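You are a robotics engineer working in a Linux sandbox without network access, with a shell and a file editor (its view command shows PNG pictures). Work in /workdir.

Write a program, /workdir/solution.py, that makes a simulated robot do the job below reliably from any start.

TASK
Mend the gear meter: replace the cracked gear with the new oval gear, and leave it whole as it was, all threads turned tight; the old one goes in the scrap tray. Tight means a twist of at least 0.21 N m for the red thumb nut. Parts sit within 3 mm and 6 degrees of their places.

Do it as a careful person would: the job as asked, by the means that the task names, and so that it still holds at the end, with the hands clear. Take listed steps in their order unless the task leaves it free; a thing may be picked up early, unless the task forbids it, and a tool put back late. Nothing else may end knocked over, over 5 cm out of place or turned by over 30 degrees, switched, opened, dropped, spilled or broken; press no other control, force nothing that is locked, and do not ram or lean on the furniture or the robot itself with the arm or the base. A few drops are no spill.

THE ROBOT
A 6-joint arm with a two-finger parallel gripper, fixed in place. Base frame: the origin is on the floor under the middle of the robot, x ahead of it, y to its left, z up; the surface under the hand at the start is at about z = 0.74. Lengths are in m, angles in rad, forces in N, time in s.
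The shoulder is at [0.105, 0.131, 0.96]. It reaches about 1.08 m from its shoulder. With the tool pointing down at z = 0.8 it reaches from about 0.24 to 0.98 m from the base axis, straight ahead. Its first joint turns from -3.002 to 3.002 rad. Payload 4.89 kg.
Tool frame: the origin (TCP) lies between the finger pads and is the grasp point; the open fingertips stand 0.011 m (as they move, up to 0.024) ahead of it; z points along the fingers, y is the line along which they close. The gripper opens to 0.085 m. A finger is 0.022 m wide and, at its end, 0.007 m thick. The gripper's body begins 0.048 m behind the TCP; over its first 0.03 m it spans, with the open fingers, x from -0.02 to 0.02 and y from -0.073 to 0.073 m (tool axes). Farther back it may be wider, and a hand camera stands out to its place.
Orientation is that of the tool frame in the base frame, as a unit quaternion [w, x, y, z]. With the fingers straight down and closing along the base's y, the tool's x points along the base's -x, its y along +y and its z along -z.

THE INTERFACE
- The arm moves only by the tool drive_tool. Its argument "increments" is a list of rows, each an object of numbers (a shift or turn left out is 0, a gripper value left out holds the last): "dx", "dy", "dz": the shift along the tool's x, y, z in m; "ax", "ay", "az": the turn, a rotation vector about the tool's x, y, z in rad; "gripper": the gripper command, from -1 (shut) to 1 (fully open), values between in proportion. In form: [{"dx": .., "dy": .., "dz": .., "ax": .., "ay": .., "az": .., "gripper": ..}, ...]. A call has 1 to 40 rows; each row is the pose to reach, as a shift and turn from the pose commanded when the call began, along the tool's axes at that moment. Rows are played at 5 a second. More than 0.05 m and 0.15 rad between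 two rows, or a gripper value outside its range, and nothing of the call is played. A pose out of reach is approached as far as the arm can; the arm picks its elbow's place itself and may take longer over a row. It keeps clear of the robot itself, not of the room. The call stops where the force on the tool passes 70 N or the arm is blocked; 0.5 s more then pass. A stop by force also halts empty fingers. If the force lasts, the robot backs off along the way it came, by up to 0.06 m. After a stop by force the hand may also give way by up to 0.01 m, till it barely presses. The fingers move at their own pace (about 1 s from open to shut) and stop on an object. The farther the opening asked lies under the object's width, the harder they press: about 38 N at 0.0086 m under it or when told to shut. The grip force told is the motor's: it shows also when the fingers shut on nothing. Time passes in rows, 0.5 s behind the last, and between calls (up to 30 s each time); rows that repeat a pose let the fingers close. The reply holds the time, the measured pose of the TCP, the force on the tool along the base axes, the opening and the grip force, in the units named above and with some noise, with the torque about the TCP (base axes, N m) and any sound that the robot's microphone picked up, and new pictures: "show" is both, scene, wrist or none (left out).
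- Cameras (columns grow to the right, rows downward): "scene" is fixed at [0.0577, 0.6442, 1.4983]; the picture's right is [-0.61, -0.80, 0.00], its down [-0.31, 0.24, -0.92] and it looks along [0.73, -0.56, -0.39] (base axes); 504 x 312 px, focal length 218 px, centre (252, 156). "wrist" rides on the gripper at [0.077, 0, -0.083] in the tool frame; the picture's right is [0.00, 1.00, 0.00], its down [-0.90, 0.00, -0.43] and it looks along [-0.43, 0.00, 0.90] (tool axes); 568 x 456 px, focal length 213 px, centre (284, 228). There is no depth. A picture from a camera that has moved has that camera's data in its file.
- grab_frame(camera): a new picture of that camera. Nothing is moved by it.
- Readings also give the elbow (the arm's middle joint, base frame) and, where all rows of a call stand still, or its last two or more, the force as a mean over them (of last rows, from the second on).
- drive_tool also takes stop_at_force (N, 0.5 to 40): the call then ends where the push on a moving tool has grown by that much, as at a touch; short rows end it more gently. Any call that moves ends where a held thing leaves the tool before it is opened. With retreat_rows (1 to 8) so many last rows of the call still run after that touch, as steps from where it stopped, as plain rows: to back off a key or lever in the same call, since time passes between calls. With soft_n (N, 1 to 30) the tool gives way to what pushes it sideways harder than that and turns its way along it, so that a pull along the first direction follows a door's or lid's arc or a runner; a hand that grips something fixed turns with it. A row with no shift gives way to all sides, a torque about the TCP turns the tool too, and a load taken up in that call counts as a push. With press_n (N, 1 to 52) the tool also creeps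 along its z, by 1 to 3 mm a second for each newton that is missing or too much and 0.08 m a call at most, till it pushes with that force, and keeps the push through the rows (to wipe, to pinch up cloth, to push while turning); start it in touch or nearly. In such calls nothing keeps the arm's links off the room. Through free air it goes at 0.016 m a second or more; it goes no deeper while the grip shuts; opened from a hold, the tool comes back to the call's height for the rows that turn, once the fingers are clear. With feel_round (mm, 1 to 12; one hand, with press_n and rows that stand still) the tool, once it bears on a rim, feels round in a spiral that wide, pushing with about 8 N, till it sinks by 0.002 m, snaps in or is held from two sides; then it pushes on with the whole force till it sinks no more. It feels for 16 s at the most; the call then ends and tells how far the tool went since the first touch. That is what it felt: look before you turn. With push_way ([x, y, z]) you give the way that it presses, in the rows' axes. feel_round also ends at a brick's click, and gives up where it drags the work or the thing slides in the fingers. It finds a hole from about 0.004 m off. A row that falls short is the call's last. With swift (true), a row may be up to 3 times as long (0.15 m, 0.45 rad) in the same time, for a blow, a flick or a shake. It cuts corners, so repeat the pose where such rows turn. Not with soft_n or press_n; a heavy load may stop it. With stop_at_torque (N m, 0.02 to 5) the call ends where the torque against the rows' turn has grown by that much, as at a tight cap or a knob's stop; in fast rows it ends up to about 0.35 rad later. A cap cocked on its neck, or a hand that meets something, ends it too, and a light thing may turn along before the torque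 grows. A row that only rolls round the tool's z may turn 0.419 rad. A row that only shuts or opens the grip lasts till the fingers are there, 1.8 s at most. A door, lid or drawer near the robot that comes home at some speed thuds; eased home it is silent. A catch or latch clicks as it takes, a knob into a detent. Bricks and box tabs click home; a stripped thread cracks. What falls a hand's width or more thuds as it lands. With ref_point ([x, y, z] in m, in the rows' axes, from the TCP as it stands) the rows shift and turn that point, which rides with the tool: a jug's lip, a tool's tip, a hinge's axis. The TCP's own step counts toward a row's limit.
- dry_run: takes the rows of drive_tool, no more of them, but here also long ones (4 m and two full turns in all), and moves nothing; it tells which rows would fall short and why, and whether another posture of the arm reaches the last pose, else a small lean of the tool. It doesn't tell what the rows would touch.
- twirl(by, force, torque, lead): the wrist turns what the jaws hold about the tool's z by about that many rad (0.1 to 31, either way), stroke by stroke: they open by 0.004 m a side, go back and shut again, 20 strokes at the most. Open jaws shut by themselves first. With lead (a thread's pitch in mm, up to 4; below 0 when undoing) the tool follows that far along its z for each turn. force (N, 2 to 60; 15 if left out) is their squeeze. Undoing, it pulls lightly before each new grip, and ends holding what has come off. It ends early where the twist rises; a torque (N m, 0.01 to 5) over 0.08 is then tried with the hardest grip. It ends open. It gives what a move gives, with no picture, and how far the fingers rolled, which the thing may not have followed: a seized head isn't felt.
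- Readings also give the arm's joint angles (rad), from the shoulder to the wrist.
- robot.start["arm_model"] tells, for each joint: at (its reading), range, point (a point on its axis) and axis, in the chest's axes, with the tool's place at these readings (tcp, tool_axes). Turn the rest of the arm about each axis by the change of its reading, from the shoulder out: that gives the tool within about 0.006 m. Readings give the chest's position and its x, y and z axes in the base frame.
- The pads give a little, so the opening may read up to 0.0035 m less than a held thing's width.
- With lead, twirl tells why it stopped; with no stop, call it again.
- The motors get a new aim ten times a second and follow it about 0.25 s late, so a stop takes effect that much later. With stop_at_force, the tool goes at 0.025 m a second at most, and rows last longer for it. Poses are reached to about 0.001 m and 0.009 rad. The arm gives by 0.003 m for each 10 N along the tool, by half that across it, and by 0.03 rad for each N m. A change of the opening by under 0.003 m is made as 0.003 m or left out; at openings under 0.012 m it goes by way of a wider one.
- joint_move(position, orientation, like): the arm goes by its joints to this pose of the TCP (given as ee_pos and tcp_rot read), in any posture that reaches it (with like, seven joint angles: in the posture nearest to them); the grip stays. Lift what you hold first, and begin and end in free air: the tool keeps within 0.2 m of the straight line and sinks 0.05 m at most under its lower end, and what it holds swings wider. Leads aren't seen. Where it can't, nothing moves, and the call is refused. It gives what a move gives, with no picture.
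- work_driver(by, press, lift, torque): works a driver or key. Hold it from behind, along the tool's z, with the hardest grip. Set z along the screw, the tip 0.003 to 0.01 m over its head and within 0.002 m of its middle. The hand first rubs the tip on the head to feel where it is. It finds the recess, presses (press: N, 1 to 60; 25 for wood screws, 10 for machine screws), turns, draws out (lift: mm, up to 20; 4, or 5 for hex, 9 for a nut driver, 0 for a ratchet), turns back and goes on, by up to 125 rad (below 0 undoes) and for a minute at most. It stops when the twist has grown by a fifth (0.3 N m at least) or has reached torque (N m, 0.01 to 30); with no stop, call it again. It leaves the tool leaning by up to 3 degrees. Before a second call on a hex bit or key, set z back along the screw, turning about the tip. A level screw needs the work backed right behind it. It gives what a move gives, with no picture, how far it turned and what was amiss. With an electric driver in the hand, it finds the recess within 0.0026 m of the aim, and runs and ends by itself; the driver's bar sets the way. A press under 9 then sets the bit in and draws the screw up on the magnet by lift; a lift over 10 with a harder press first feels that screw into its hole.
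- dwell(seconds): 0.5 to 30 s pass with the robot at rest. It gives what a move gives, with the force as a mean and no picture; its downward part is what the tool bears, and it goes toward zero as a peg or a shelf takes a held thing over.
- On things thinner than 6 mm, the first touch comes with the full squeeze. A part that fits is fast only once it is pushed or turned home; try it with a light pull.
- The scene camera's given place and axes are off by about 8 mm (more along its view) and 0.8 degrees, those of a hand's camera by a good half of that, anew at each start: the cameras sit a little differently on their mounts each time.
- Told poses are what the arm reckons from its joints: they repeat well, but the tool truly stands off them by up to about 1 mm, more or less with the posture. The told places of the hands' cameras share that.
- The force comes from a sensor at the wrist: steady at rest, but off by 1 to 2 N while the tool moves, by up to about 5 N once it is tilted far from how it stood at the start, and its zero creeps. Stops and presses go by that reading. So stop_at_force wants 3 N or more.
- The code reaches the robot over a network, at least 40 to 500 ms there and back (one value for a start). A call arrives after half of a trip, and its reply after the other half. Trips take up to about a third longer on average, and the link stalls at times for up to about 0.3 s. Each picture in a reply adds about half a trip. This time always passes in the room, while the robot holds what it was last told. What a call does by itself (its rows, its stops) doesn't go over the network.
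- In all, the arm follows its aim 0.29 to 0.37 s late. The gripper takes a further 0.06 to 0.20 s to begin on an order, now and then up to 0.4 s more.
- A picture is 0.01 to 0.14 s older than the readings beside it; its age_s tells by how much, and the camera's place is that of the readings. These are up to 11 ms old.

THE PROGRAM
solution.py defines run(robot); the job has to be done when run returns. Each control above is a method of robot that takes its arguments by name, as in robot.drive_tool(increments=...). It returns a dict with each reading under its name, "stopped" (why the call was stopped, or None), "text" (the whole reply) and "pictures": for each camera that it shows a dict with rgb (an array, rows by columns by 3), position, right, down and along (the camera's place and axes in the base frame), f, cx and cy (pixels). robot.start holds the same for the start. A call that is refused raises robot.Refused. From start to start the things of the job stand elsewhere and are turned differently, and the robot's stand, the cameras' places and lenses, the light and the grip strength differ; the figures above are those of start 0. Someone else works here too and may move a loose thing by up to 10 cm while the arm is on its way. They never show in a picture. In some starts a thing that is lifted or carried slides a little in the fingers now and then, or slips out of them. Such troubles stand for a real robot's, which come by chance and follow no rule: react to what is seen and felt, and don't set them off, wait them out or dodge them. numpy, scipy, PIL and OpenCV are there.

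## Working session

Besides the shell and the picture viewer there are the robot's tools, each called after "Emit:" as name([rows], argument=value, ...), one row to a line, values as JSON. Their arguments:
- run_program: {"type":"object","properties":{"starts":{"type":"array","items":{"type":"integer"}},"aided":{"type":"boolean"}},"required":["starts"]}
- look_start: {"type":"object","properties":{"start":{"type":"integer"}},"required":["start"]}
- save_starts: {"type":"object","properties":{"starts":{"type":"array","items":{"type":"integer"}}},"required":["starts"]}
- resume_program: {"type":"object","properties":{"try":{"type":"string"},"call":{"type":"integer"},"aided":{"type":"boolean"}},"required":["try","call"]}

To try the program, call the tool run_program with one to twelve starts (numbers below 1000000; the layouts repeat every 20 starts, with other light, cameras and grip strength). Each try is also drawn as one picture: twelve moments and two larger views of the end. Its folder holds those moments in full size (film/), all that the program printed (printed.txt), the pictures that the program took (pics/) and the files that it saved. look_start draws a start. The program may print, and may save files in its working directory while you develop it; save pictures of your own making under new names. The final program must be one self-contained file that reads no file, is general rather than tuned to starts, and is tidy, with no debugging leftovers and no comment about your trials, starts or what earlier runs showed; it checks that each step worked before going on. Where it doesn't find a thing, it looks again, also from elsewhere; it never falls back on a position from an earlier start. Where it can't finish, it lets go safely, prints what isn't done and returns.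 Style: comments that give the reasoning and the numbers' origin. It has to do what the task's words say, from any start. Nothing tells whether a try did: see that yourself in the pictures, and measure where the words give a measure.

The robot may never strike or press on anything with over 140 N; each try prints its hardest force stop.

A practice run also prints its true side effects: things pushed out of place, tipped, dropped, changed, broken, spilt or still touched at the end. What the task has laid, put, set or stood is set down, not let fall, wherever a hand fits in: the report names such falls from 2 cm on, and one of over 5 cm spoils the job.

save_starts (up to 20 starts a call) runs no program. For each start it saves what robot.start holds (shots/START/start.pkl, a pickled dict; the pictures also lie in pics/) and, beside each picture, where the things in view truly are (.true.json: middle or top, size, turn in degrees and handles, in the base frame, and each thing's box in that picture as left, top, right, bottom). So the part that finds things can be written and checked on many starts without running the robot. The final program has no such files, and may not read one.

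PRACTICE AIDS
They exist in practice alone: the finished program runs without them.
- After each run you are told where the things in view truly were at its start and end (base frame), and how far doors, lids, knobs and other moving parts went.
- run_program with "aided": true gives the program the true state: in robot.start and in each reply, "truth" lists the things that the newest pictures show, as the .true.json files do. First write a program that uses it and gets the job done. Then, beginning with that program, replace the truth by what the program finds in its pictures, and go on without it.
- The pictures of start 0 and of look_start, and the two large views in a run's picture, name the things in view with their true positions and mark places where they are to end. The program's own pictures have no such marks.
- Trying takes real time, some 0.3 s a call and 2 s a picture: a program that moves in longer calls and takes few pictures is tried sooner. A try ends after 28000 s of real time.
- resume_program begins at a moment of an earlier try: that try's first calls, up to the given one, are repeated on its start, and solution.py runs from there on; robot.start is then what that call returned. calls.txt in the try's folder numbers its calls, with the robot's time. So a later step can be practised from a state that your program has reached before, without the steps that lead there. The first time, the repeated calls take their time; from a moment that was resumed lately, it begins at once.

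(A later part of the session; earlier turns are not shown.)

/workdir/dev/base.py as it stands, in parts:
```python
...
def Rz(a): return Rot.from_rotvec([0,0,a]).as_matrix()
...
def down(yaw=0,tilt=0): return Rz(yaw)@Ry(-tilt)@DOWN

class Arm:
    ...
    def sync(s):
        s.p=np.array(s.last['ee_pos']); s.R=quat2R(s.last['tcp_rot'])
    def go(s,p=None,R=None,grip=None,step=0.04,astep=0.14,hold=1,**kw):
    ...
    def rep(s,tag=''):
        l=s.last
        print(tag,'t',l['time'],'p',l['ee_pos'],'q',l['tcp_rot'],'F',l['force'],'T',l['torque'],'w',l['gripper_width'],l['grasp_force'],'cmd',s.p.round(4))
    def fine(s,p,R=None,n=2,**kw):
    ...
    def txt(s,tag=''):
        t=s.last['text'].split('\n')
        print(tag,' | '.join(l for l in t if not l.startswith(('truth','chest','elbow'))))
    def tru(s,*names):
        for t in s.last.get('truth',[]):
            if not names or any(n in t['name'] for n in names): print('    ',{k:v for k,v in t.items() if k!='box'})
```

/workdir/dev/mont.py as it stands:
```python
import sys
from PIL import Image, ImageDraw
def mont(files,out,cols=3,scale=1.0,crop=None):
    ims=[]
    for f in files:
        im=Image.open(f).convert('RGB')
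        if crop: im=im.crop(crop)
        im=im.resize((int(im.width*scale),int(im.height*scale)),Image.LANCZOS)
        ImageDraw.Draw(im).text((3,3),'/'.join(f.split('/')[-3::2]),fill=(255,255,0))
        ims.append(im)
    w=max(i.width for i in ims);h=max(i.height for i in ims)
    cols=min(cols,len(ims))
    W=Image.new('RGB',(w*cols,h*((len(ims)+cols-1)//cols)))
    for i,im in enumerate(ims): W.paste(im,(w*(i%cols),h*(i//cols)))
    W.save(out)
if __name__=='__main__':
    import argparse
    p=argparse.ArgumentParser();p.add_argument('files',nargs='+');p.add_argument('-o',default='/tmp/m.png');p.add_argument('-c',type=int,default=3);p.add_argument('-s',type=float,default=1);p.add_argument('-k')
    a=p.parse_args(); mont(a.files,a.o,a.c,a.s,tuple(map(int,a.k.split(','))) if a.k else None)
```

View /tmp/a.png

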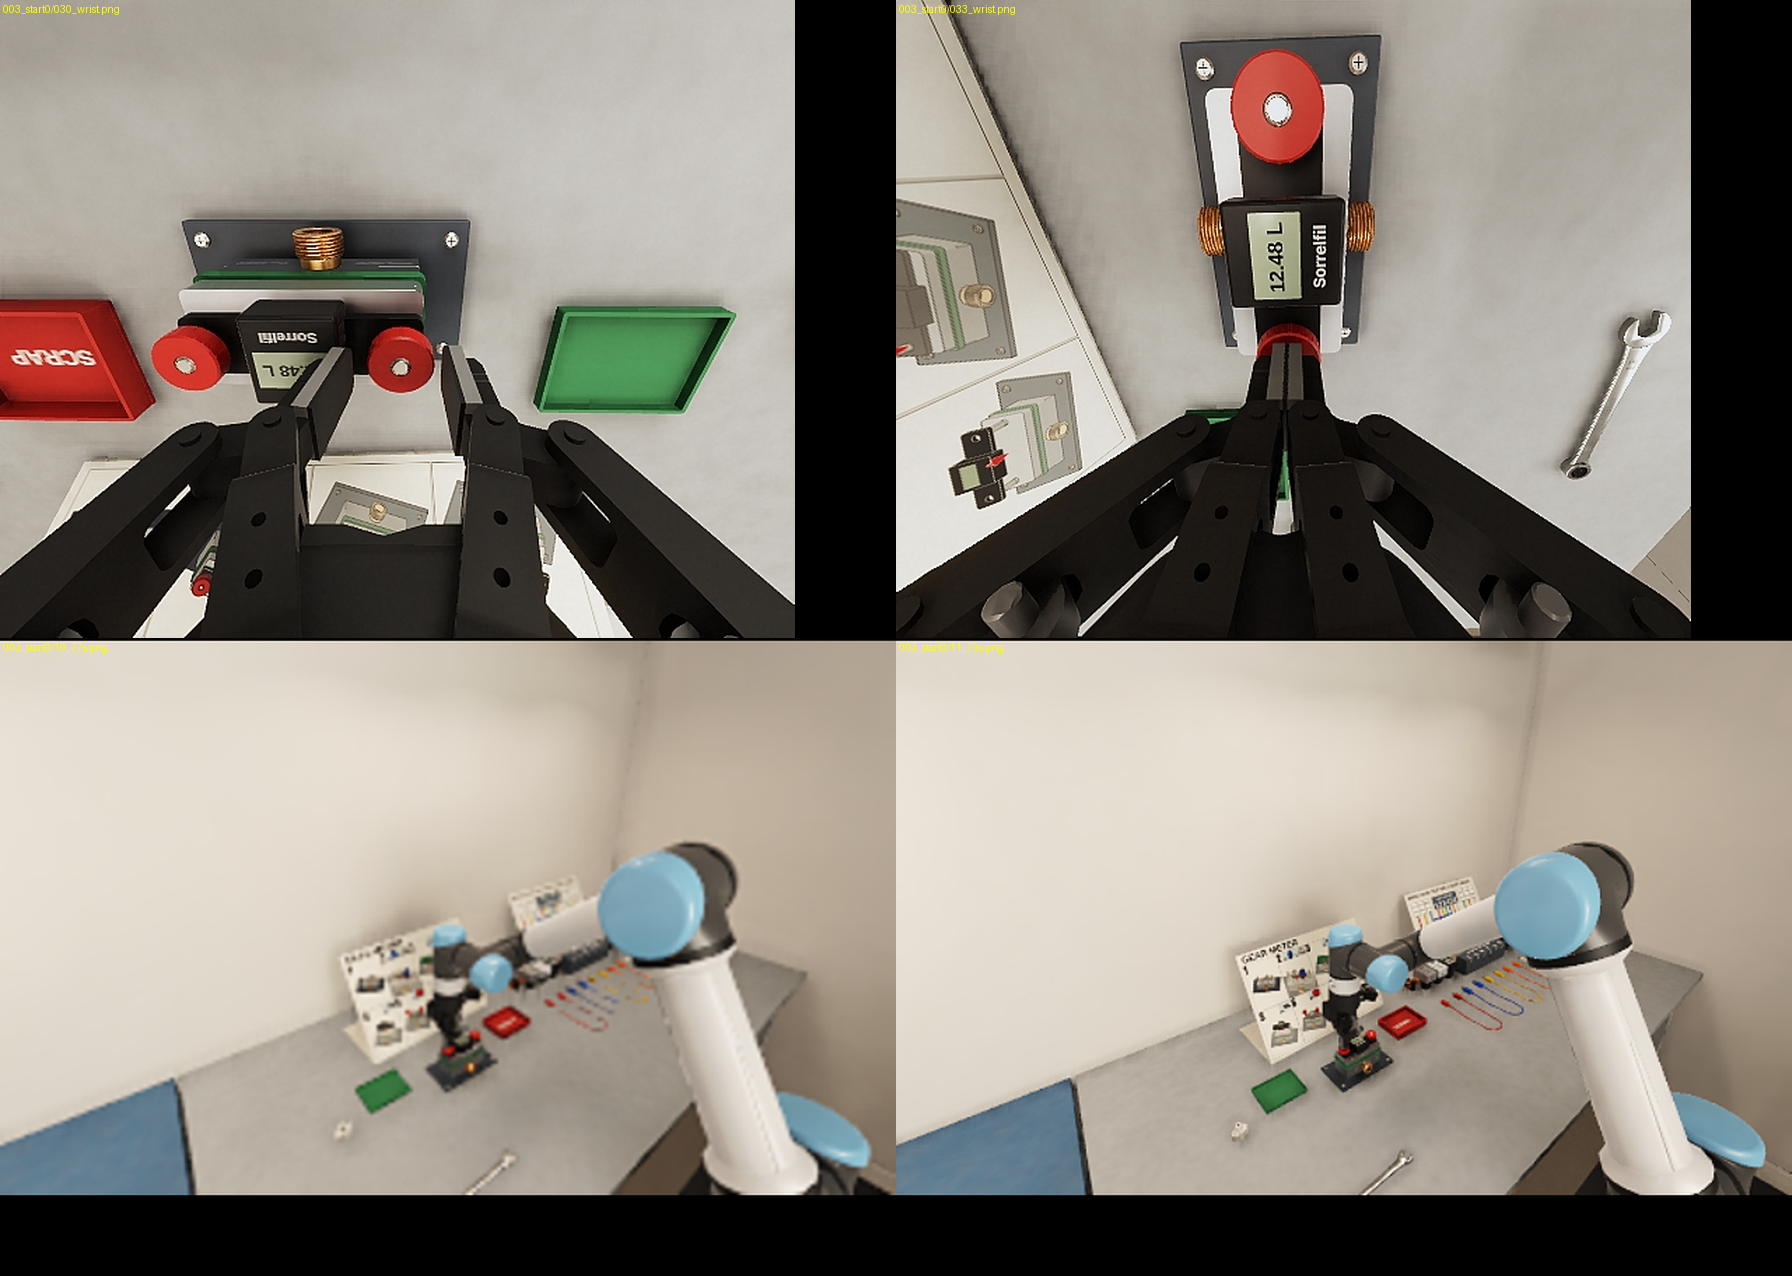

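```bash
cd /workdir; cat >> dev/base.py <<'EOF'
    def rows(s,steps,**kw):
        """steps: list of (p,R,grip) absolute commanded poses"""
        rows=[]
        for p,R,g in steps:
            d=s.R.T@(np.array(p)-s.p); a=Rot.from_matrix(s.R.T@R).as_rotvec()
            row=dict(zip(('dx','dy','dz','ax','ay','az'),[float(v) for v in np.r_[d,a]]))
            if g is not None: row['gripper']=float(np.clip(g/0.085*2-1,-1,1))
            rows.append(row)
        s.last=s.r.drive_tool(increments=rows,**kw)
        s.p=np.array(steps[-1][0],float); s.R=steps[-1][1]
        if s.last['stopped']: print('stopped',s.last['stopped']); s.sync()
    def roll(s,ang,dz=0,step=0.41,hold=1,**kw):
        n=int(math.ceil(abs(ang)/step))
        rows=[{'az':ang*i/n,'dz':dz*i/n} for i in list(range(1,n+1))+[n]*hold]
        s.last=s.r.drive_tool(increments=rows,**kw)
        s.p=s.p+s.R[:,2]*dz; s.R=s.R@Rz(ang)
        if s.last['stopped']: print('stopped',s.last['stopped']); s.sync()
    def grip(s,w,n=3,**kw):
        s.last=s.r.drive_tool(increments=[{'gripper':float(np.clip(w/0.085*2-1,-1,1))}]*n,**kw)
EOF
cat dev/base.py > solution.py; cat >> solution.py <<'EOF'
def run(robot):
    A=Arm(robot)
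    A.go([0.67,0.185,0.87],down(-math.pi/2),grip=0.04)
    A.fine([0.67,0.185,0.855],down(-math.pi/2))
    A.go(A.p-[0,0,0.015]); A.rep('down')
    for i in range(12):
        A.grip(0); A.rep('grip')
        try:
            A.roll(-math.pi,dz=-0.0005)
        except robot.Refused as e:
            print('refused',e); A.roll(-math.pi)
        A.rep('rolled')
        p=A.p.copy()
        A.go(p+[0,0,0.002],hold=3,show='wrist'); A.rep('pull'); A.tru('nut')
        if A.last['force'][2]>-2: break
        A.go(p)
        A.grip(0.04)
        nz=[t for t in A.last['truth'] if 'nut' in t['name'] and t['centre'][1]>0.15] if 'truth' in A.last else None
        A.go(p+[0,0,0.012]); A.roll(math.pi); A.go(p+[0,0,0.0005])
    A.go(A.p+[0,0,0.03],show='wrist'); A.rep('up'); A.tru('nut')
EOF
```

```text
(no output)
```

Emit:
run_program(starts=[0], aided=true)

```text
start 0: the program ran to its end; ended at 15 s after 9 calls; force stops 0; side effects: none; picture: runs/004_start0/film.png
truly, at the start (base frame, m): oval gear middle [0.666, 0.47, 0.755], turned -74.0 degrees; sealing plate middle [0.67, 0.14, 0.786], turned -90.0 degrees; bearing cover middle [0.67, 0.14, 0.797], turned -90.0 degrees; counter head middle [0.67, 0.14, 0.814], turned -90.0 degrees; red thumb nut middle [0.67, 0.185, 0.818], turned -90.0 degrees; red thumb nut middle [0.67, 0.095, 0.818], turned -90.0 degrees; scrap tray top [0.72, -0.075, 0.744], turned -90.0 degrees; scrap tray middle [0.72, -0.075, 0.751], turned -90.0 degrees; red lead middle [0.601, -0.292, 0.743]; red plug middle [0.708, -0.26, 0.746], turned -90.0 degrees; spanner middle [0.41, 0.295, 0.744], turned -87.0 degrees; gear meter leaflet middle [0.916, 0.115, 0.873], turned -87.0 degrees; red plug middle [0.708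, -0.324, 0.746], turned -90.0 degrees
truly, at the end (base frame, m): oval gear middle [0.666, 0.47, 0.755], turned -74.0 degrees; sealing plate middle [0.67, 0.14, 0.786], turned -90.0 degrees; bearing cover middle [0.67, 0.14, 0.797], turned -90.0 degrees; counter head middle [0.67, 0.14, 0.814], turned -90.0 degrees; red thumb nut middle [0.67, 0.185, 0.818], turned 74.0 degrees; red thumb nut middle [0.67, 0.095, 0.818], turned -89.0 degrees; scrap tray top [0.72, -0.075, 0.744], turned -90.0 degrees; green spares tray middle [0.72, 0.345, 0.745], turned -90.0 degrees; gear meter leaflet middle [0.916, 0.115, 0.873], turned -87.0 degrees; scrap tray middle [0.72, -0.075, 0.751], turned -90.0 degrees; spanner middle [0.41, 0.295, 0.744], turned -87.0 degrees
   fine t 4.5 p [0.6697, 0.1843, 0.8545] q [-0.001, 0.708, 0.707, -0.002] F [-0.4, 0.3, 0.1] T [-0.05, -0.05, 0.01] w 0.0405 0.2 cmd [0.67  0.185 0.855]
   fine t 5.6 p [0.6701, 0.1852, 0.8547] q [-0.001, 0.708, 0.706, 0.003] F [-0.3, -0.1, 0.0] T [0.02, -0.04, 0.01] w 0.0405 0.0 cmd [0.6703 0.1857 0.8555]
down t 7.9 p [0.6708, 0.1853, 0.8398] q [-0.001, 0.708, 0.706, -0.002] F [0.0, -0.1, 0.0] T [0.01, -0.02, 0.02] w 0.0405 0.1 cmd [0.6702 0.1855 0.8408]
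grip t 9.9 p [0.6705, 0.1853, 0.84] q [-0.001, 0.708, 0.706, -0.002] F [-1.0, 0.1, 0.4] T [0.01, 0.05, 0.02] w 0.0281 37.8 cmd [0.6702 0.1855 0.8408]
rolled t 12.5 p [0.6702, 0.1818, 0.8428] q [0.004, 0.708, -0.707, 0.004] F [-2.9, -9.3, 4.3] T [-0.17, -0.13, 0.0] w 0.0272 37.5 cmd [0.6702 0.1855 0.8413]
pull t 14.0 p [0.6702, 0.1818, 0.8428] q [0.003, 0.708, -0.707, 0.004] F [-2.5, -9.1, 0.1] T [-0.19, -0.19, -0.01] w 0.0272 37.8 cmd [0.6702 0.1855 0.8433]
     {'name': 'red thumb nut', 'centre': [0.67, 0.185, 0.818], 'size': [0.028, 0.028, 0.015], 'yaw': 73.0, 'tilt': 0, 'foot_top_z': [0.811, 0.826]}
     {'name': 'red thumb nut', 'centre': [0.67, 0.095, 0.818], 'size': [0.028, 0.028, 0.015], 'yaw': -89.0, 'tilt': 0, 'foot_top_z': [0.81, 0.825]}
stopped stopped in row 2: the held thing left the tool; the commanded pose is now the measured one
up t 15.1 p [0.6701, 0.1849, 0.874] q [0.001, 0.708, -0.706, 0.003] F [-0.6, 0.3, -0.1] T [-0.03, -0.05, -0.01] w 0.0 27.4 cmd [0.6701 0.1849 0.874 ]
     {'name': 'red thumb nut', 'centre': [0.67, 0.185, 0.818], 'size': [0.028, 0.028, 0.015], 'yaw': 74.0, 'tilt': 0, 'foot_top_z': [0.811, 0.826]}
     {'name': 'red thumb nut', 'centre': [0.67, 0.095, 0.818], 'size': [0.028, 0.028, 0.015], 'yaw': -89.0, 'tilt': 0, 'foot_top_z': [0.81, 0.825]}
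```

```bash
cd /workdir; cut -c1-300 runs/004_start0/printed.txt | grep -v '0.095, '
```

```text
   fine t 4.5 p [0.6697, 0.1843, 0.8545] q [-0.001, 0.708, 0.707, -0.002] F [-0.4, 0.3, 0.1] T [-0.05, -0.05, 0.01] w 0.0405 0.2 cmd [0.67  0.185 0.855]
   fine t 5.6 p [0.6701, 0.1852, 0.8547] q [-0.001, 0.708, 0.706, 0.003] F [-0.3, -0.1, 0.0] T [0.02, -0.04, 0.01] w 0.0405 0.0 cmd [0.6703 0.1857 0.8555]
down t 7.9 p [0.6708, 0.1853, 0.8398] q [-0.001, 0.708, 0.706, -0.002] F [0.0, -0.1, 0.0] T [0.01, -0.02, 0.02] w 0.0405 0.1 cmd [0.6702 0.1855 0.8408]
grip t 9.9 p [0.6705, 0.1853, 0.84] q [-0.001, 0.708, 0.706, -0.002] F [-1.0, 0.1, 0.4] T [0.01, 0.05, 0.02] w 0.0281 37.8 cmd [0.6702 0.1855 0.8408]
rolled t 12.5 p [0.6702, 0.1818, 0.8428] q [0.004, 0.708, -0.707, 0.004] F [-2.9, -9.3, 4.3] T [-0.17, -0.13, 0.0] w 0.0272 37.5 cmd [0.6702 0.1855 0.8413]
pull t 14.0 p [0.6702, 0.1818, 0.8428] q [0.003, 0.708, -0.707, 0.004] F [-2.5, -9.1, 0.1] T [-0.19, -0.19, -0.01] w 0.0272 37.8 cmd [0.6702 0.1855 0.8433]
     {'name': 'red thumb nut', 'centre': [0.67, 0.185, 0.818], 'size': [0.028, 0.028, 0.015], 'yaw': 73.0, 'tilt': 0, 'foot_top_z': [0.811, 0.826]}
stopped stopped in row 2: the held thing left the tool; the commanded pose is now the measured one
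up t 15.1 p [0.6701, 0.1849, 0.874] q [0.001, 0.708, -0.706, 0.003] F [-0.6, 0.3, -0.1] T [-0.03, -0.05, -0.01] w 0.0 27.4 cmd [0.6701 0.1849 0.874 ]
     {'name': 'red thumb nut', 'centre': [0.67, 0.185, 0.818], 'size': [0.028, 0.028, 0.015], 'yaw': 74.0, 'tilt': 0, 'foot_top_z': [0.811, 0.826]}
```

```bash
cd /workdir; python3 dev/mont.py $(ls runs/004_start0/pics/*wrist.png | tail -2) -c 2 -s 2.5 -k 134,150,434,400 -o /tmp/a.png
cat dev/base.py > solution.py; cat >> solution.py <<'EOF'
def run(robot):
    A=Arm(robot)
    A.go([0.67,0.185,0.87],down(-math.pi/2),grip=0.04)
    A.fine([0.67,0.185,0.855],down(-math.pi/2))
    A.go(A.p-[0,0,0.018],show='wrist'); A.rep('down')
    for i in range(3):
        A.grip(0); A.rep('grip')
        for k in range(8):
            A.roll(-math.pi/8,step=0.14,hold=2,show='wrist' if k in (3,7) else 'none')
            A.rep('rolled')
        A.tru('nut')
        p=A.p.copy()
        A.grip(0.04); A.rep('open')
        A.go(p+[0,0,0.015]); A.roll(math.pi); A.go(p+[0,0,0.0005]); A.rep('down')
    A.go(A.p+[0,0,0.03],show='wrist'); A.rep('up'); A.tru('nut')
EOF
```

```text
(no output)
```

View /tmp/a.png

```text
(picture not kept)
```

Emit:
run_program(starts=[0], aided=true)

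```text
start 0: the program ran to its end; ended at 79 s after 45 calls; force stops 1, the hardest at 77 N; side effects: none; picture: runs/005_start0/film.png
truly, at the start (base frame, m): oval gear middle [0.666, 0.47, 0.755], turned -74.0 degrees; sealing plate middle [0.67, 0.14, 0.786], turned -90.0 degrees; bearing cover middle [0.67, 0.14, 0.797], turned -90.0 degrees; counter head middle [0.67, 0.14, 0.814], turned -90.0 degrees; red thumb nut middle [0.67, 0.185, 0.818], turned -90.0 degrees; red thumb nut middle [0.67, 0.095, 0.818], turned -90.0 degrees; scrap tray top [0.72, -0.075, 0.744], turned -90.0 degrees; scrap tray middle [0.72, -0.075, 0.751], turned -90.0 degrees; red lead middle [0.601, -0.292, 0.743]; red plug middle [0.708, -0.26, 0.746], turned -90.0 degrees; spanner middle [0.41, 0.295, 0.744], turned -87.0 degrees; gear meter leaflet middle [0.916, 0.115, 0.873], turned -87.0 degrees; red plug middle [0.708, -0.324, 0.746], turned -90.0 degrees
truly, at the end (base frame, m): oval gear middle [0.666, 0.47, 0.755], turned -74.0 degrees; sealing plate middle [0.67, 0.14, 0.786], turned -90.0 degrees; bearing cover middle [0.67, 0.14, 0.797], turned -90.0 degrees; counter head middle [0.67, 0.139, 0.814], turned -90.0 degrees; red thumb nut middle [0.67, 0.185, 0.818], turned -74.0 degrees; red thumb nut middle [0.67, 0.095, 0.818], turned -89.0 degrees; scrap tray top [0.72, -0.075, 0.744], turned -90.0 degrees; green spares tray middle [0.72, 0.345, 0.745], turned -90.0 degrees; gear meter leaflet middle [0.916, 0.115, 0.873], turned -87.0 degrees; scrap tray middle [0.72, -0.075, 0.751], turned -90.0 degrees; spanner middle [0.41, 0.295, 0.744], turned -87.0 degrees
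8] F [0.1, -0.2, 0.5] T [0.04, 0.01, 0.0] w 0.0399 0.1 cmd [0.656  0.173  0.8505]
grip t 56.5 p [0.6568, 0.1726, 0.8502] q [0.012, 0.808, 0.588, -0.018] F [0.2, -0.3, 0.3] T [0.03, 0.03, 0.0] w 0.0 30.6 cmd [0.656  0.173  0.8505]
rolled t 58.3 p [0.6568, 0.1725, 0.8503] q [0.008, 0.679, 0.734, -0.018] F [0.2, -0.1, 0.1] T [0.03, 0.02, 0.01] w 0.0 30.4 cmd [0.656  0.173  0.8505]
rolled t 60.0 p [0.6569, 0.1724, 0.8504] q [0.005, 0.522, 0.853, -0.022] F [-0.1, 0.2, 0.2] T [-0.02, -0.02, 0.01] w 0.0 30.1 cmd [0.656  0.173  0.8505]
rolled t 61.8 p [0.6569, 0.1725, 0.8504] q [-0.001, 0.346, 0.938, -0.019] F [-0.2, 0.2, 0.1] T [-0.01, -0.02, 0.01] w 0.0 30.7 cmd [0.656  0.173  0.8505]
rolled t 63.6 p [0.6569, 0.1724, 0.8505] q [-0.003, 0.155, 0.988, -0.022] F [-0.1, 0.2, -0.3] T [-0.02, -0.01, 0.01] w 0.0 30.3 cmd [0.656  0.173  0.8505]
rolled t 65.4 p [0.6569, 0.1725, 0.8505] q [-0.006, -0.038, 0.999, -0.019] F [-0.3, -0.3, 0.0] T [0.05, -0.04, 0.01] w 0.0 30.7 cmd [0.656  0.173  0.8505]
rolled t 67.2 p [0.6569, 0.1724, 0.8504] q [-0.011, -0.234, 0.972, -0.017] F [-0.1, -0.2, -0.6] T [0.02, -0.01, 0.01] w 0.0 30.5 cmd [0.656  0.173  0.8505]
rolled t 69.0 p [0.6568, 0.1725, 0.8503] q [-0.014, -0.42, 0.907, -0.017] F [0.2, 0.6, -0.6] T [-0.08, 0.03, 0.0] w 0.0 30.6 cmd [0.656  0.173  0.8505]
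rolled t 70.7 p [0.6567, 0.1726, 0.8502] q [-0.016, -0.587, 0.809, -0.012] F [-0.2, 0.0, -0.3] T [0.01, -0.01, 0.0] w 0.0 30.2 cmd [0.656  0.173  0.8505]
     {'name': 'red thumb nut', 'centre': [0.67, 0.185, 0.818], 'size': [0.028, 0.028, 0.015], 'yaw': -74.0, 'tilt': 0, 'foot_top_z': [0.81, 0.825]}
     {'name': 'red thumb nut', 'centre': [0.67, 0.095, 0.818], 'size': [0.028, 0.028, 0.015], 'yaw': -89.0, 'tilt': 0, 'foot_top_z': [0.81, 0.825]}
open t 72.8 p [0.6567, 0.1726, 0.8502] q [-0.016, -0.587, 0.809, -0.012] F [-0.3, 0.2, -0.5] T [-0.01, -0.02, 0.0] w 0.0399 0.0 cmd [0.656  0.173  0.8505]
down t 77.7 p [0.657, 0.1729, 0.8509] q [0.014, 0.808, 0.588, -0.018] F [0.1, 0.2, 0.5] T [-0.03, 0.02, 0.03] w 0.0399 0.1 cmd [0.656 0.173 0.851]
up t 78.8 p [0.6567, 0.1729, 0.881] q [0.014, 0.808, 0.588, -0.017] F [0.0, 0.2, -0.4] T [-0.02, 0.0, -0.01] w 0.0399 0.0 cmd [0.656 0.173 0.881]
     {'name': 'red thumb nut', 'centre': [0.67, 0.185, 0.818], 'size': [0.028, 0.028, 0.015], 'yaw': -74.0, 'tilt': 0, 'foot_top_z': [0.81, 0.825]}
     {'name': 'red thumb nut', 'centre': [0.67, 0.095, 0.818], 'size': [0.028, 0.028, 0.015], 'yaw': -89.0, 'tilt': 0, 'foot_top_z': [0.81, 0.825]}
```

```bash
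cd /workdir; cut -c1-300 runs/005_start0/printed.txt | grep -v '0.095, ' | head -30
```

```text
   fine t 4.5 p [0.6699, 0.1848, 0.8548] q [-0.002, 0.706, 0.708, -0.001] F [-0.6, -0.2, 0.0] T [0.04, -0.09, 0.0] w 0.0405 0.2 cmd [0.67  0.185 0.855]
   fine t 5.6 p [0.6701, 0.1847, 0.8549] q [0.002, 0.71, 0.705, -0.001] F [-0.1, -0.2, -0.3] T [0.04, -0.01, 0.01] w 0.0405 0.0 cmd [0.6701 0.1852 0.8552]
down t 7.9 p [0.6699, 0.1848, 0.8371] q [0.0, 0.707, 0.708, 0.003] F [0.0, -0.2, 0.2] T [0.04, -0.01, 0.02] w 0.0405 0.1 cmd [0.67   0.1855 0.8373]
grip t 10.0 p [0.6704, 0.1848, 0.8373] q [0.001, 0.707, 0.708, 0.003] F [1.8, -0.2, 0.0] T [0.01, -0.07, 0.01] w 0.0281 37.4 cmd [0.67   0.1855 0.8373]
rolled t 11.7 p [0.6704, 0.1847, 0.8373] q [0.0, 0.555, 0.832, 0.003] F [0.4, 0.7, 0.9] T [0.0, 0.02, 0.02] w 0.0281 38.3 cmd [0.67   0.1855 0.8373]
rolled t 13.7 p [0.6705, 0.1848, 0.8374] q [0.001, 0.382, 0.924, 0.002] F [2.6, -1.9, -0.2] T [0.08, 0.04, -0.01] w 0.0281 38.4 cmd [0.67   0.1855 0.8373]
rolled t 15.4 p [0.6671, 0.1871, 0.8373] q [0.0, 0.206, 0.978, -0.002] F [-6.6, 5.9, 1.5] T [-0.26, 0.11, -0.95] w 0.0272 37.8 cmd [0.67   0.1855 0.8373]
rolled t 17.2 p [0.6613, 0.1863, 0.837] q [-0.005, 0.021, 1.0, -0.005] F [-26.3, 2.6, 5.3] T [-0.47, 0.22, -1.51] w 0.0275 37.3 cmd [0.67   0.1855 0.8373]
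rolled t 19.1 p [0.6538, 0.1827, 0.8365] q [-0.01, -0.148, 0.989, -0.019] F [-51.2, -6.6, 8.7] T [-1.2, -0.08, -3.15] w 0.0216 37.4 cmd [0.67   0.1855 0.8373]
stopped stopped in row 3: the force on the tool passed its limit at 77 N (the readings are from after the stop); the commanded pose is now the measured one
rolled t 20.2 p [0.6481, 0.1765, 0.8353] q [-0.027, -0.244, 0.969, -0.016] F [-11.9, -6.2, 2.0] T [-0.06, 0.05, 0.01] w 0.0 27.9 cmd [0.6481 0.1765 0.8353]
stopped stopped in row 5: the held thing left the tool; the commanded pose is now the measured one
rolled t 22.2 p [0.6479, 0.1746, 0.8353] q [-0.032, -0.427, 0.904, -0.011] F [-2.6, -1.2, -0.5] T [-0.04, 0.02, 0.0] w 0.0 27.3 cmd [0.6479 0.1746 0.8353]
rolled t 23.9 p [0.6485, 0.1724, 0.8356] q [-0.033, -0.594, 0.804, -0.007] F [-2.4, -5.8, -0.1] T [-0.12, -0.03, -0.08] w 0.0 27.6 cmd [0.6479 0.1746 0.8353]
     {'name': 'red thumb nut', 'centre': [0.67, 0.185, 0.818], 'size': [0.028, 0.028, 0.015], 'yaw': -82.0, 'tilt': 0, 'foot_top_z': [0.81, 0.825]}
open t 26.4 p [0.6415, 0.1733, 0.8319] q [-0.037, -0.593, 0.805, -0.003] F [-18.8, 1.5, -4.3] T [0.16, 0.04, -0.18] w 0.0393 0.0 cmd [0.6479 0.1746 0.8353]
down t 31.3 p [0.6538, 0.1733, 0.8467] q [0.013, 0.805, 0.593, -0.019] F [6.7, -3.4, 21.1] T [-0.07, -0.67, -0.1] w 0.0428 7.2 cmd [0.6479 0.1746 0.8358]
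grip t 33.3 p [0.6557, 0.1732, 0.8498] q [0.013, 0.807, 0.59, -0.017] F [11.7, -4.7, 27.8] T [0.09, -0.44, -0.17] w 0.0 27.8 cmd [0.6479 0.1746 0.8358]
stopped stopped in row 4: the held thing left the tool; the commanded pose is now the measured one
rolled t 35.1 p [0.656, 0.173, 0.85] q [0.009, 0.679, 0.734, -0.018] F [-1.9, 0.8, 1.3] T [-0.03, -0.07, 0.03] w 0.0 28.3 cmd [0.656 0.173 0.85 ]
rolled t 36.9 p [0.6567, 0.1726, 0.8502] q [0.004, 0.523, 0.852, -0.02] F [-0.3, 0.0, -0.9] T [0.0, -0.03, 0.0] w 0.0 28.0 cmd [0.656 0.173 0.85 ]
rolled t 38.7 p [0.6571, 0.173, 0.8501] q [0.002, 0.347, 0.938, -0.022] F [0.0, -0.3, -0.4] T [0.06, 0.0, 0.01] w 0.0 28.3 cmd [0.656 0.173 0.85 ]
rolled t 40.4 p [0.657, 0.1731, 0.85] q [-0.003, 0.158, 0.987, -0.019] F [0.1, 0.1, -0.1] T [0.0, 0.0, 0.01] w 0.0 28.3 cmd [0.656 0.173 0.85 ]
rolled t 42.3 p [0.6571, 0.173, 0.8501] q [-0.007, -0.04, 0.999, -0.019] F [-0.2, -0.3, -0.3] T [0.06, -0.04, 0.01] w 0.0 28.4 cmd [0.656 0.173 0.85 ]
rolled t 44.0 p [0.6571, 0.1729, 0.8503] q [-0.012, -0.234, 0.972, -0.019] F [0.1, 0.0, -0.3] T [0.0, 0.0, 0.01] w 0.0 28.4 cmd [0.656 0.173 0.85 ]
rolled t 45.8 p [0.6572, 0.1729, 0.8504] q [-0.013, -0.419, 0.908, -0.015] F [-0.3, 0.5, -0.6] T [-0.05, -0.04, 0.01] w 0.0 28.4 cmd [0.656 0.173 0.85 ]
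rolled t 47.6 p [0.6571, 0.1729, 0.8503] q [-0.019, -0.588, 0.808, -0.013] F [-0.7, -0.6, 0.2] T [0.1, -0.1, 0.0] w 0.0 28.3 cmd [0.656 0.173 0.85 ]
     {'name': 'red thumb nut', 'centre': [0.67, 0.185, 0.818], 'size': [0.028, 0.028, 0.015], 'yaw': -74.0, 'tilt': 0, 'foot_top_z': [0.81, 0.825]}
open t 49.6 p [0.6569, 0.173, 0.8497] q [-0.019, -0.588, 0.808, -0.013] F [-0.6, 0.0, -0.3] T [0.01, -0.09, 0.01] w 0.0399 0.0 cmd [0.656 0.173 0.85 ]
down t 54.6 p [0.6568, 0.1727, 0.85] q [0.012, 0.808, 0.588, -0.018] F [0.1, -0.2, 0.5] T [0.04, 0.01, 0.0] w 0.0399 0.1 cmd [0.656  0.173  0.8505]
```

```bash
cd /workdir; cat dev/base.py > solution.py; cat >> solution.py <<'EOF'
def run(robot):
    A=Arm(robot)
    h=0.6
    A.go([0.67,0.185,0.87],down(-math.pi/2-h),grip=0.034)
    A.fine([0.67,0.185,0.855],down(-math.pi/2-h))
    A.go(A.p-[0,0,0.015],show='wrist'); A.rep('down')
    G=lambda w: w/0.085*2-1
    z0=0.825
    for i in range(30):
        rows=[]
        for k in range(3):
            rows+=[{'gripper':G(0.02)}]+[{'az':-2*h*j/3} for j in (1,2,3,3)]+[{'az':-2*h,'gripper':G(0.034)}]+[{'az':-2*h*j/3} for j in (2,1,0,0)]
        A.last=robot.drive_tool(increments=rows,show='wrist' if i%2==0 or i<3 else 'none'); A.rep('3 strokes')
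        if A.last['stopped']: A.txt(); break
        t=[t for t in A.last.get('truth',[]) if 'nut' in t['name'] and t['centre'][1]>0.15]
        if t:
            print(i,t[0]['foot_top_z'],t[0]['yaw'],t[0]['tilt'],t[0]['centre'])
            z=t[0]['foot_top_z'][1]
            if z>z0: A.go(A.p+[0,0,z-z0]); z0=z
    A.go(A.p+[0,0,0.03],show='wrist'); A.rep('up'); A.tru('nut')
EOF
```

```text
(no output)
```

Emit:
run_program(starts=[0], aided=true)

```text
start 0: the program ran to its end; ended at 306 s after 44 calls; force stops 0; side effects: none; picture: runs/006_start0/film.png
truly, at the start (base frame, m): oval gear middle [0.666, 0.47, 0.755], turned -74.0 degrees; sealing plate middle [0.67, 0.14, 0.786], turned -90.0 degrees; bearing cover middle [0.67, 0.14, 0.797], turned -90.0 degrees; counter head middle [0.67, 0.14, 0.814], turned -90.0 degrees; red thumb nut middle [0.67, 0.185, 0.818], turned -90.0 degrees; red thumb nut middle [0.67, 0.095, 0.818], turned -90.0 degrees; scrap tray top [0.72, -0.075, 0.744], turned -90.0 degrees; scrap tray middle [0.72, -0.075, 0.751], turned -90.0 degrees; red lead middle [0.601, -0.292, 0.743]; red plug middle [0.708, -0.26, 0.746], turned -90.0 degrees; spanner middle [0.41, 0.295, 0.744], turned -87.0 degrees; gear meter leaflet middle [0.916, 0.115, 0.873], turned -87.0 degrees; red plug middle [0.708, -0.324, 0.746], turned -90.0 degrees
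truly, at the end (base frame, m): oval gear middle [0.666, 0.47, 0.755], turned -74.0 degrees; sealing plate middle [0.67, 0.14, 0.786], turned -90.0 degrees; bearing cover middle [0.67, 0.14, 0.797], turned -90.0 degrees; counter head middle [0.67, 0.14, 0.814], turned -90.0 degrees; red thumb nut middle [0.67, 0.186, 0.825], turned -52.0 degrees; scrap tray top [0.72, -0.075, 0.744], turned -90.0 degrees; green spares tray middle [0.72, 0.345, 0.745], turned -90.0 degrees; gear meter leaflet middle [0.916, 0.115, 0.873], turned -87.0 degrees; scrap tray middle [0.72, -0.075, 0.751], turned -90.0 degrees; spanner middle [0.41, 0.295, 0.744], turned -87.0 degrees
855, 0.8484] q [0.001, 0.885, 0.466, 0.002] F [-0.3, 0.7, -0.2] T [-0.09, -0.03, 0.0] w 0.0343 0.0 cmd [0.67   0.1858 0.8487]
19 [0.818, 0.833] 54.0 0 [0.67, 0.186, 0.825]
3 strokes t 218.5 p [0.6702, 0.1855, 0.8486] q [0.001, 0.884, 0.468, 0.002] F [0.0, 0.1, -0.8] T [0.01, -0.01, 0.01] w 0.0343 0.1 cmd [0.67   0.1858 0.8487]
20 [0.818, 0.833] -100.0 0 [0.67, 0.186, 0.825]
3 strokes t 228.1 p [0.6703, 0.1853, 0.8486] q [0.001, 0.884, 0.468, 0.002] F [0.0, 0.6, -0.1] T [-0.06, 0.0, 0.0] w 0.0343 0.0 cmd [0.67   0.1858 0.8487]
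21 [0.818, 0.833] 103.0 0 [0.67, 0.186, 0.825]
3 strokes t 237.6 p [0.6702, 0.1853, 0.8485] q [0.001, 0.884, 0.467, 0.001] F [0.3, 0.3, -0.7] T [-0.03, 0.06, 0.02] w 0.034 0.0 cmd [0.67   0.1858 0.8487]
22 [0.818, 0.833] -54.0 0 [0.67, 0.186, 0.825]
3 strokes t 246.9 p [0.6701, 0.1855, 0.8481] q [0.0, 0.884, 0.468, 0.001] F [0.1, 0.2, -0.5] T [-0.03, 0.03, 0.02] w 0.034 0.0 cmd [0.67   0.1858 0.8487]
23 [0.818, 0.833] 150.0 0 [0.67, 0.185, 0.825]
3 strokes t 256.4 p [0.6704, 0.1855, 0.8486] q [0.0, 0.884, 0.467, 0.001] F [-0.2, 0.4, 0.0] T [-0.05, -0.01, 0.01] w 0.0337 0.0 cmd [0.67   0.1858 0.8487]
24 [0.818, 0.833] -3.0 0 [0.67, 0.185, 0.825]
3 strokes t 266.2 p [0.6701, 0.1855, 0.8487] q [0.001, 0.884, 0.468, 0.0] F [0.5, 0.4, -0.2] T [-0.05, 0.08, 0.01] w 0.0343 0.0 cmd [0.67   0.1858 0.8487]
25 [0.818, 0.833] -156.0 0 [0.67, 0.186, 0.825]
3 strokes t 275.8 p [0.6696, 0.1859, 0.8485] q [0.001, 0.884, 0.467, 0.0] F [0.1, 0.3, -0.3] T [-0.02, 0.03, 0.0] w 0.0343 0.0 cmd [0.67   0.1858 0.8487]
26 [0.818, 0.833] 50.0 0 [0.67, 0.185, 0.825]
3 strokes t 285.2 p [0.6701, 0.1854, 0.8484] q [0.001, 0.884, 0.467, 0.002] F [0.0, 0.5, -0.8] T [-0.04, 0.02, 0.02] w 0.0343 0.1 cmd [0.67   0.1858 0.8487]
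27 [0.818, 0.833] -105.0 0 [0.67, 0.186, 0.825]
3 strokes t 294.7 p [0.6705, 0.1853, 0.8478] q [0.001, 0.885, 0.466, 0.002] F [0.2, 1.1, -0.4] T [-0.15, 0.05, 0.0] w 0.0337 0.1 cmd [0.67   0.1858 0.8487]
28 [0.818, 0.833] 102.0 0 [0.67, 0.186, 0.825]
3 strokes t 304.3 p [0.6702, 0.1853, 0.8485] q [0.001, 0.885, 0.466, 0.002] F [-0.5, 0.3, -0.5] T [-0.03, -0.06, 0.01] w 0.034 0.1 cmd [0.67   0.1858 0.8487]
29 [0.818, 0.833] -52.0 0 [0.67, 0.186, 0.825]
up t 305.5 p [0.6699, 0.1851, 0.8787] q [0.001, 0.884, 0.467, 0.002] F [-0.4, 0.6, -1.0] T [-0.07, -0.05, 0.0] w 0.034 0.1 cmd [0.67   0.1858 0.8787]
     {'name': 'red thumb nut', 'centre': [0.67, 0.186, 0.825], 'size': [0.028, 0.028, 0.015], 'yaw': -52.0, 'tilt': 0, 'foot_top_z': [0.818, 0.833]}
```

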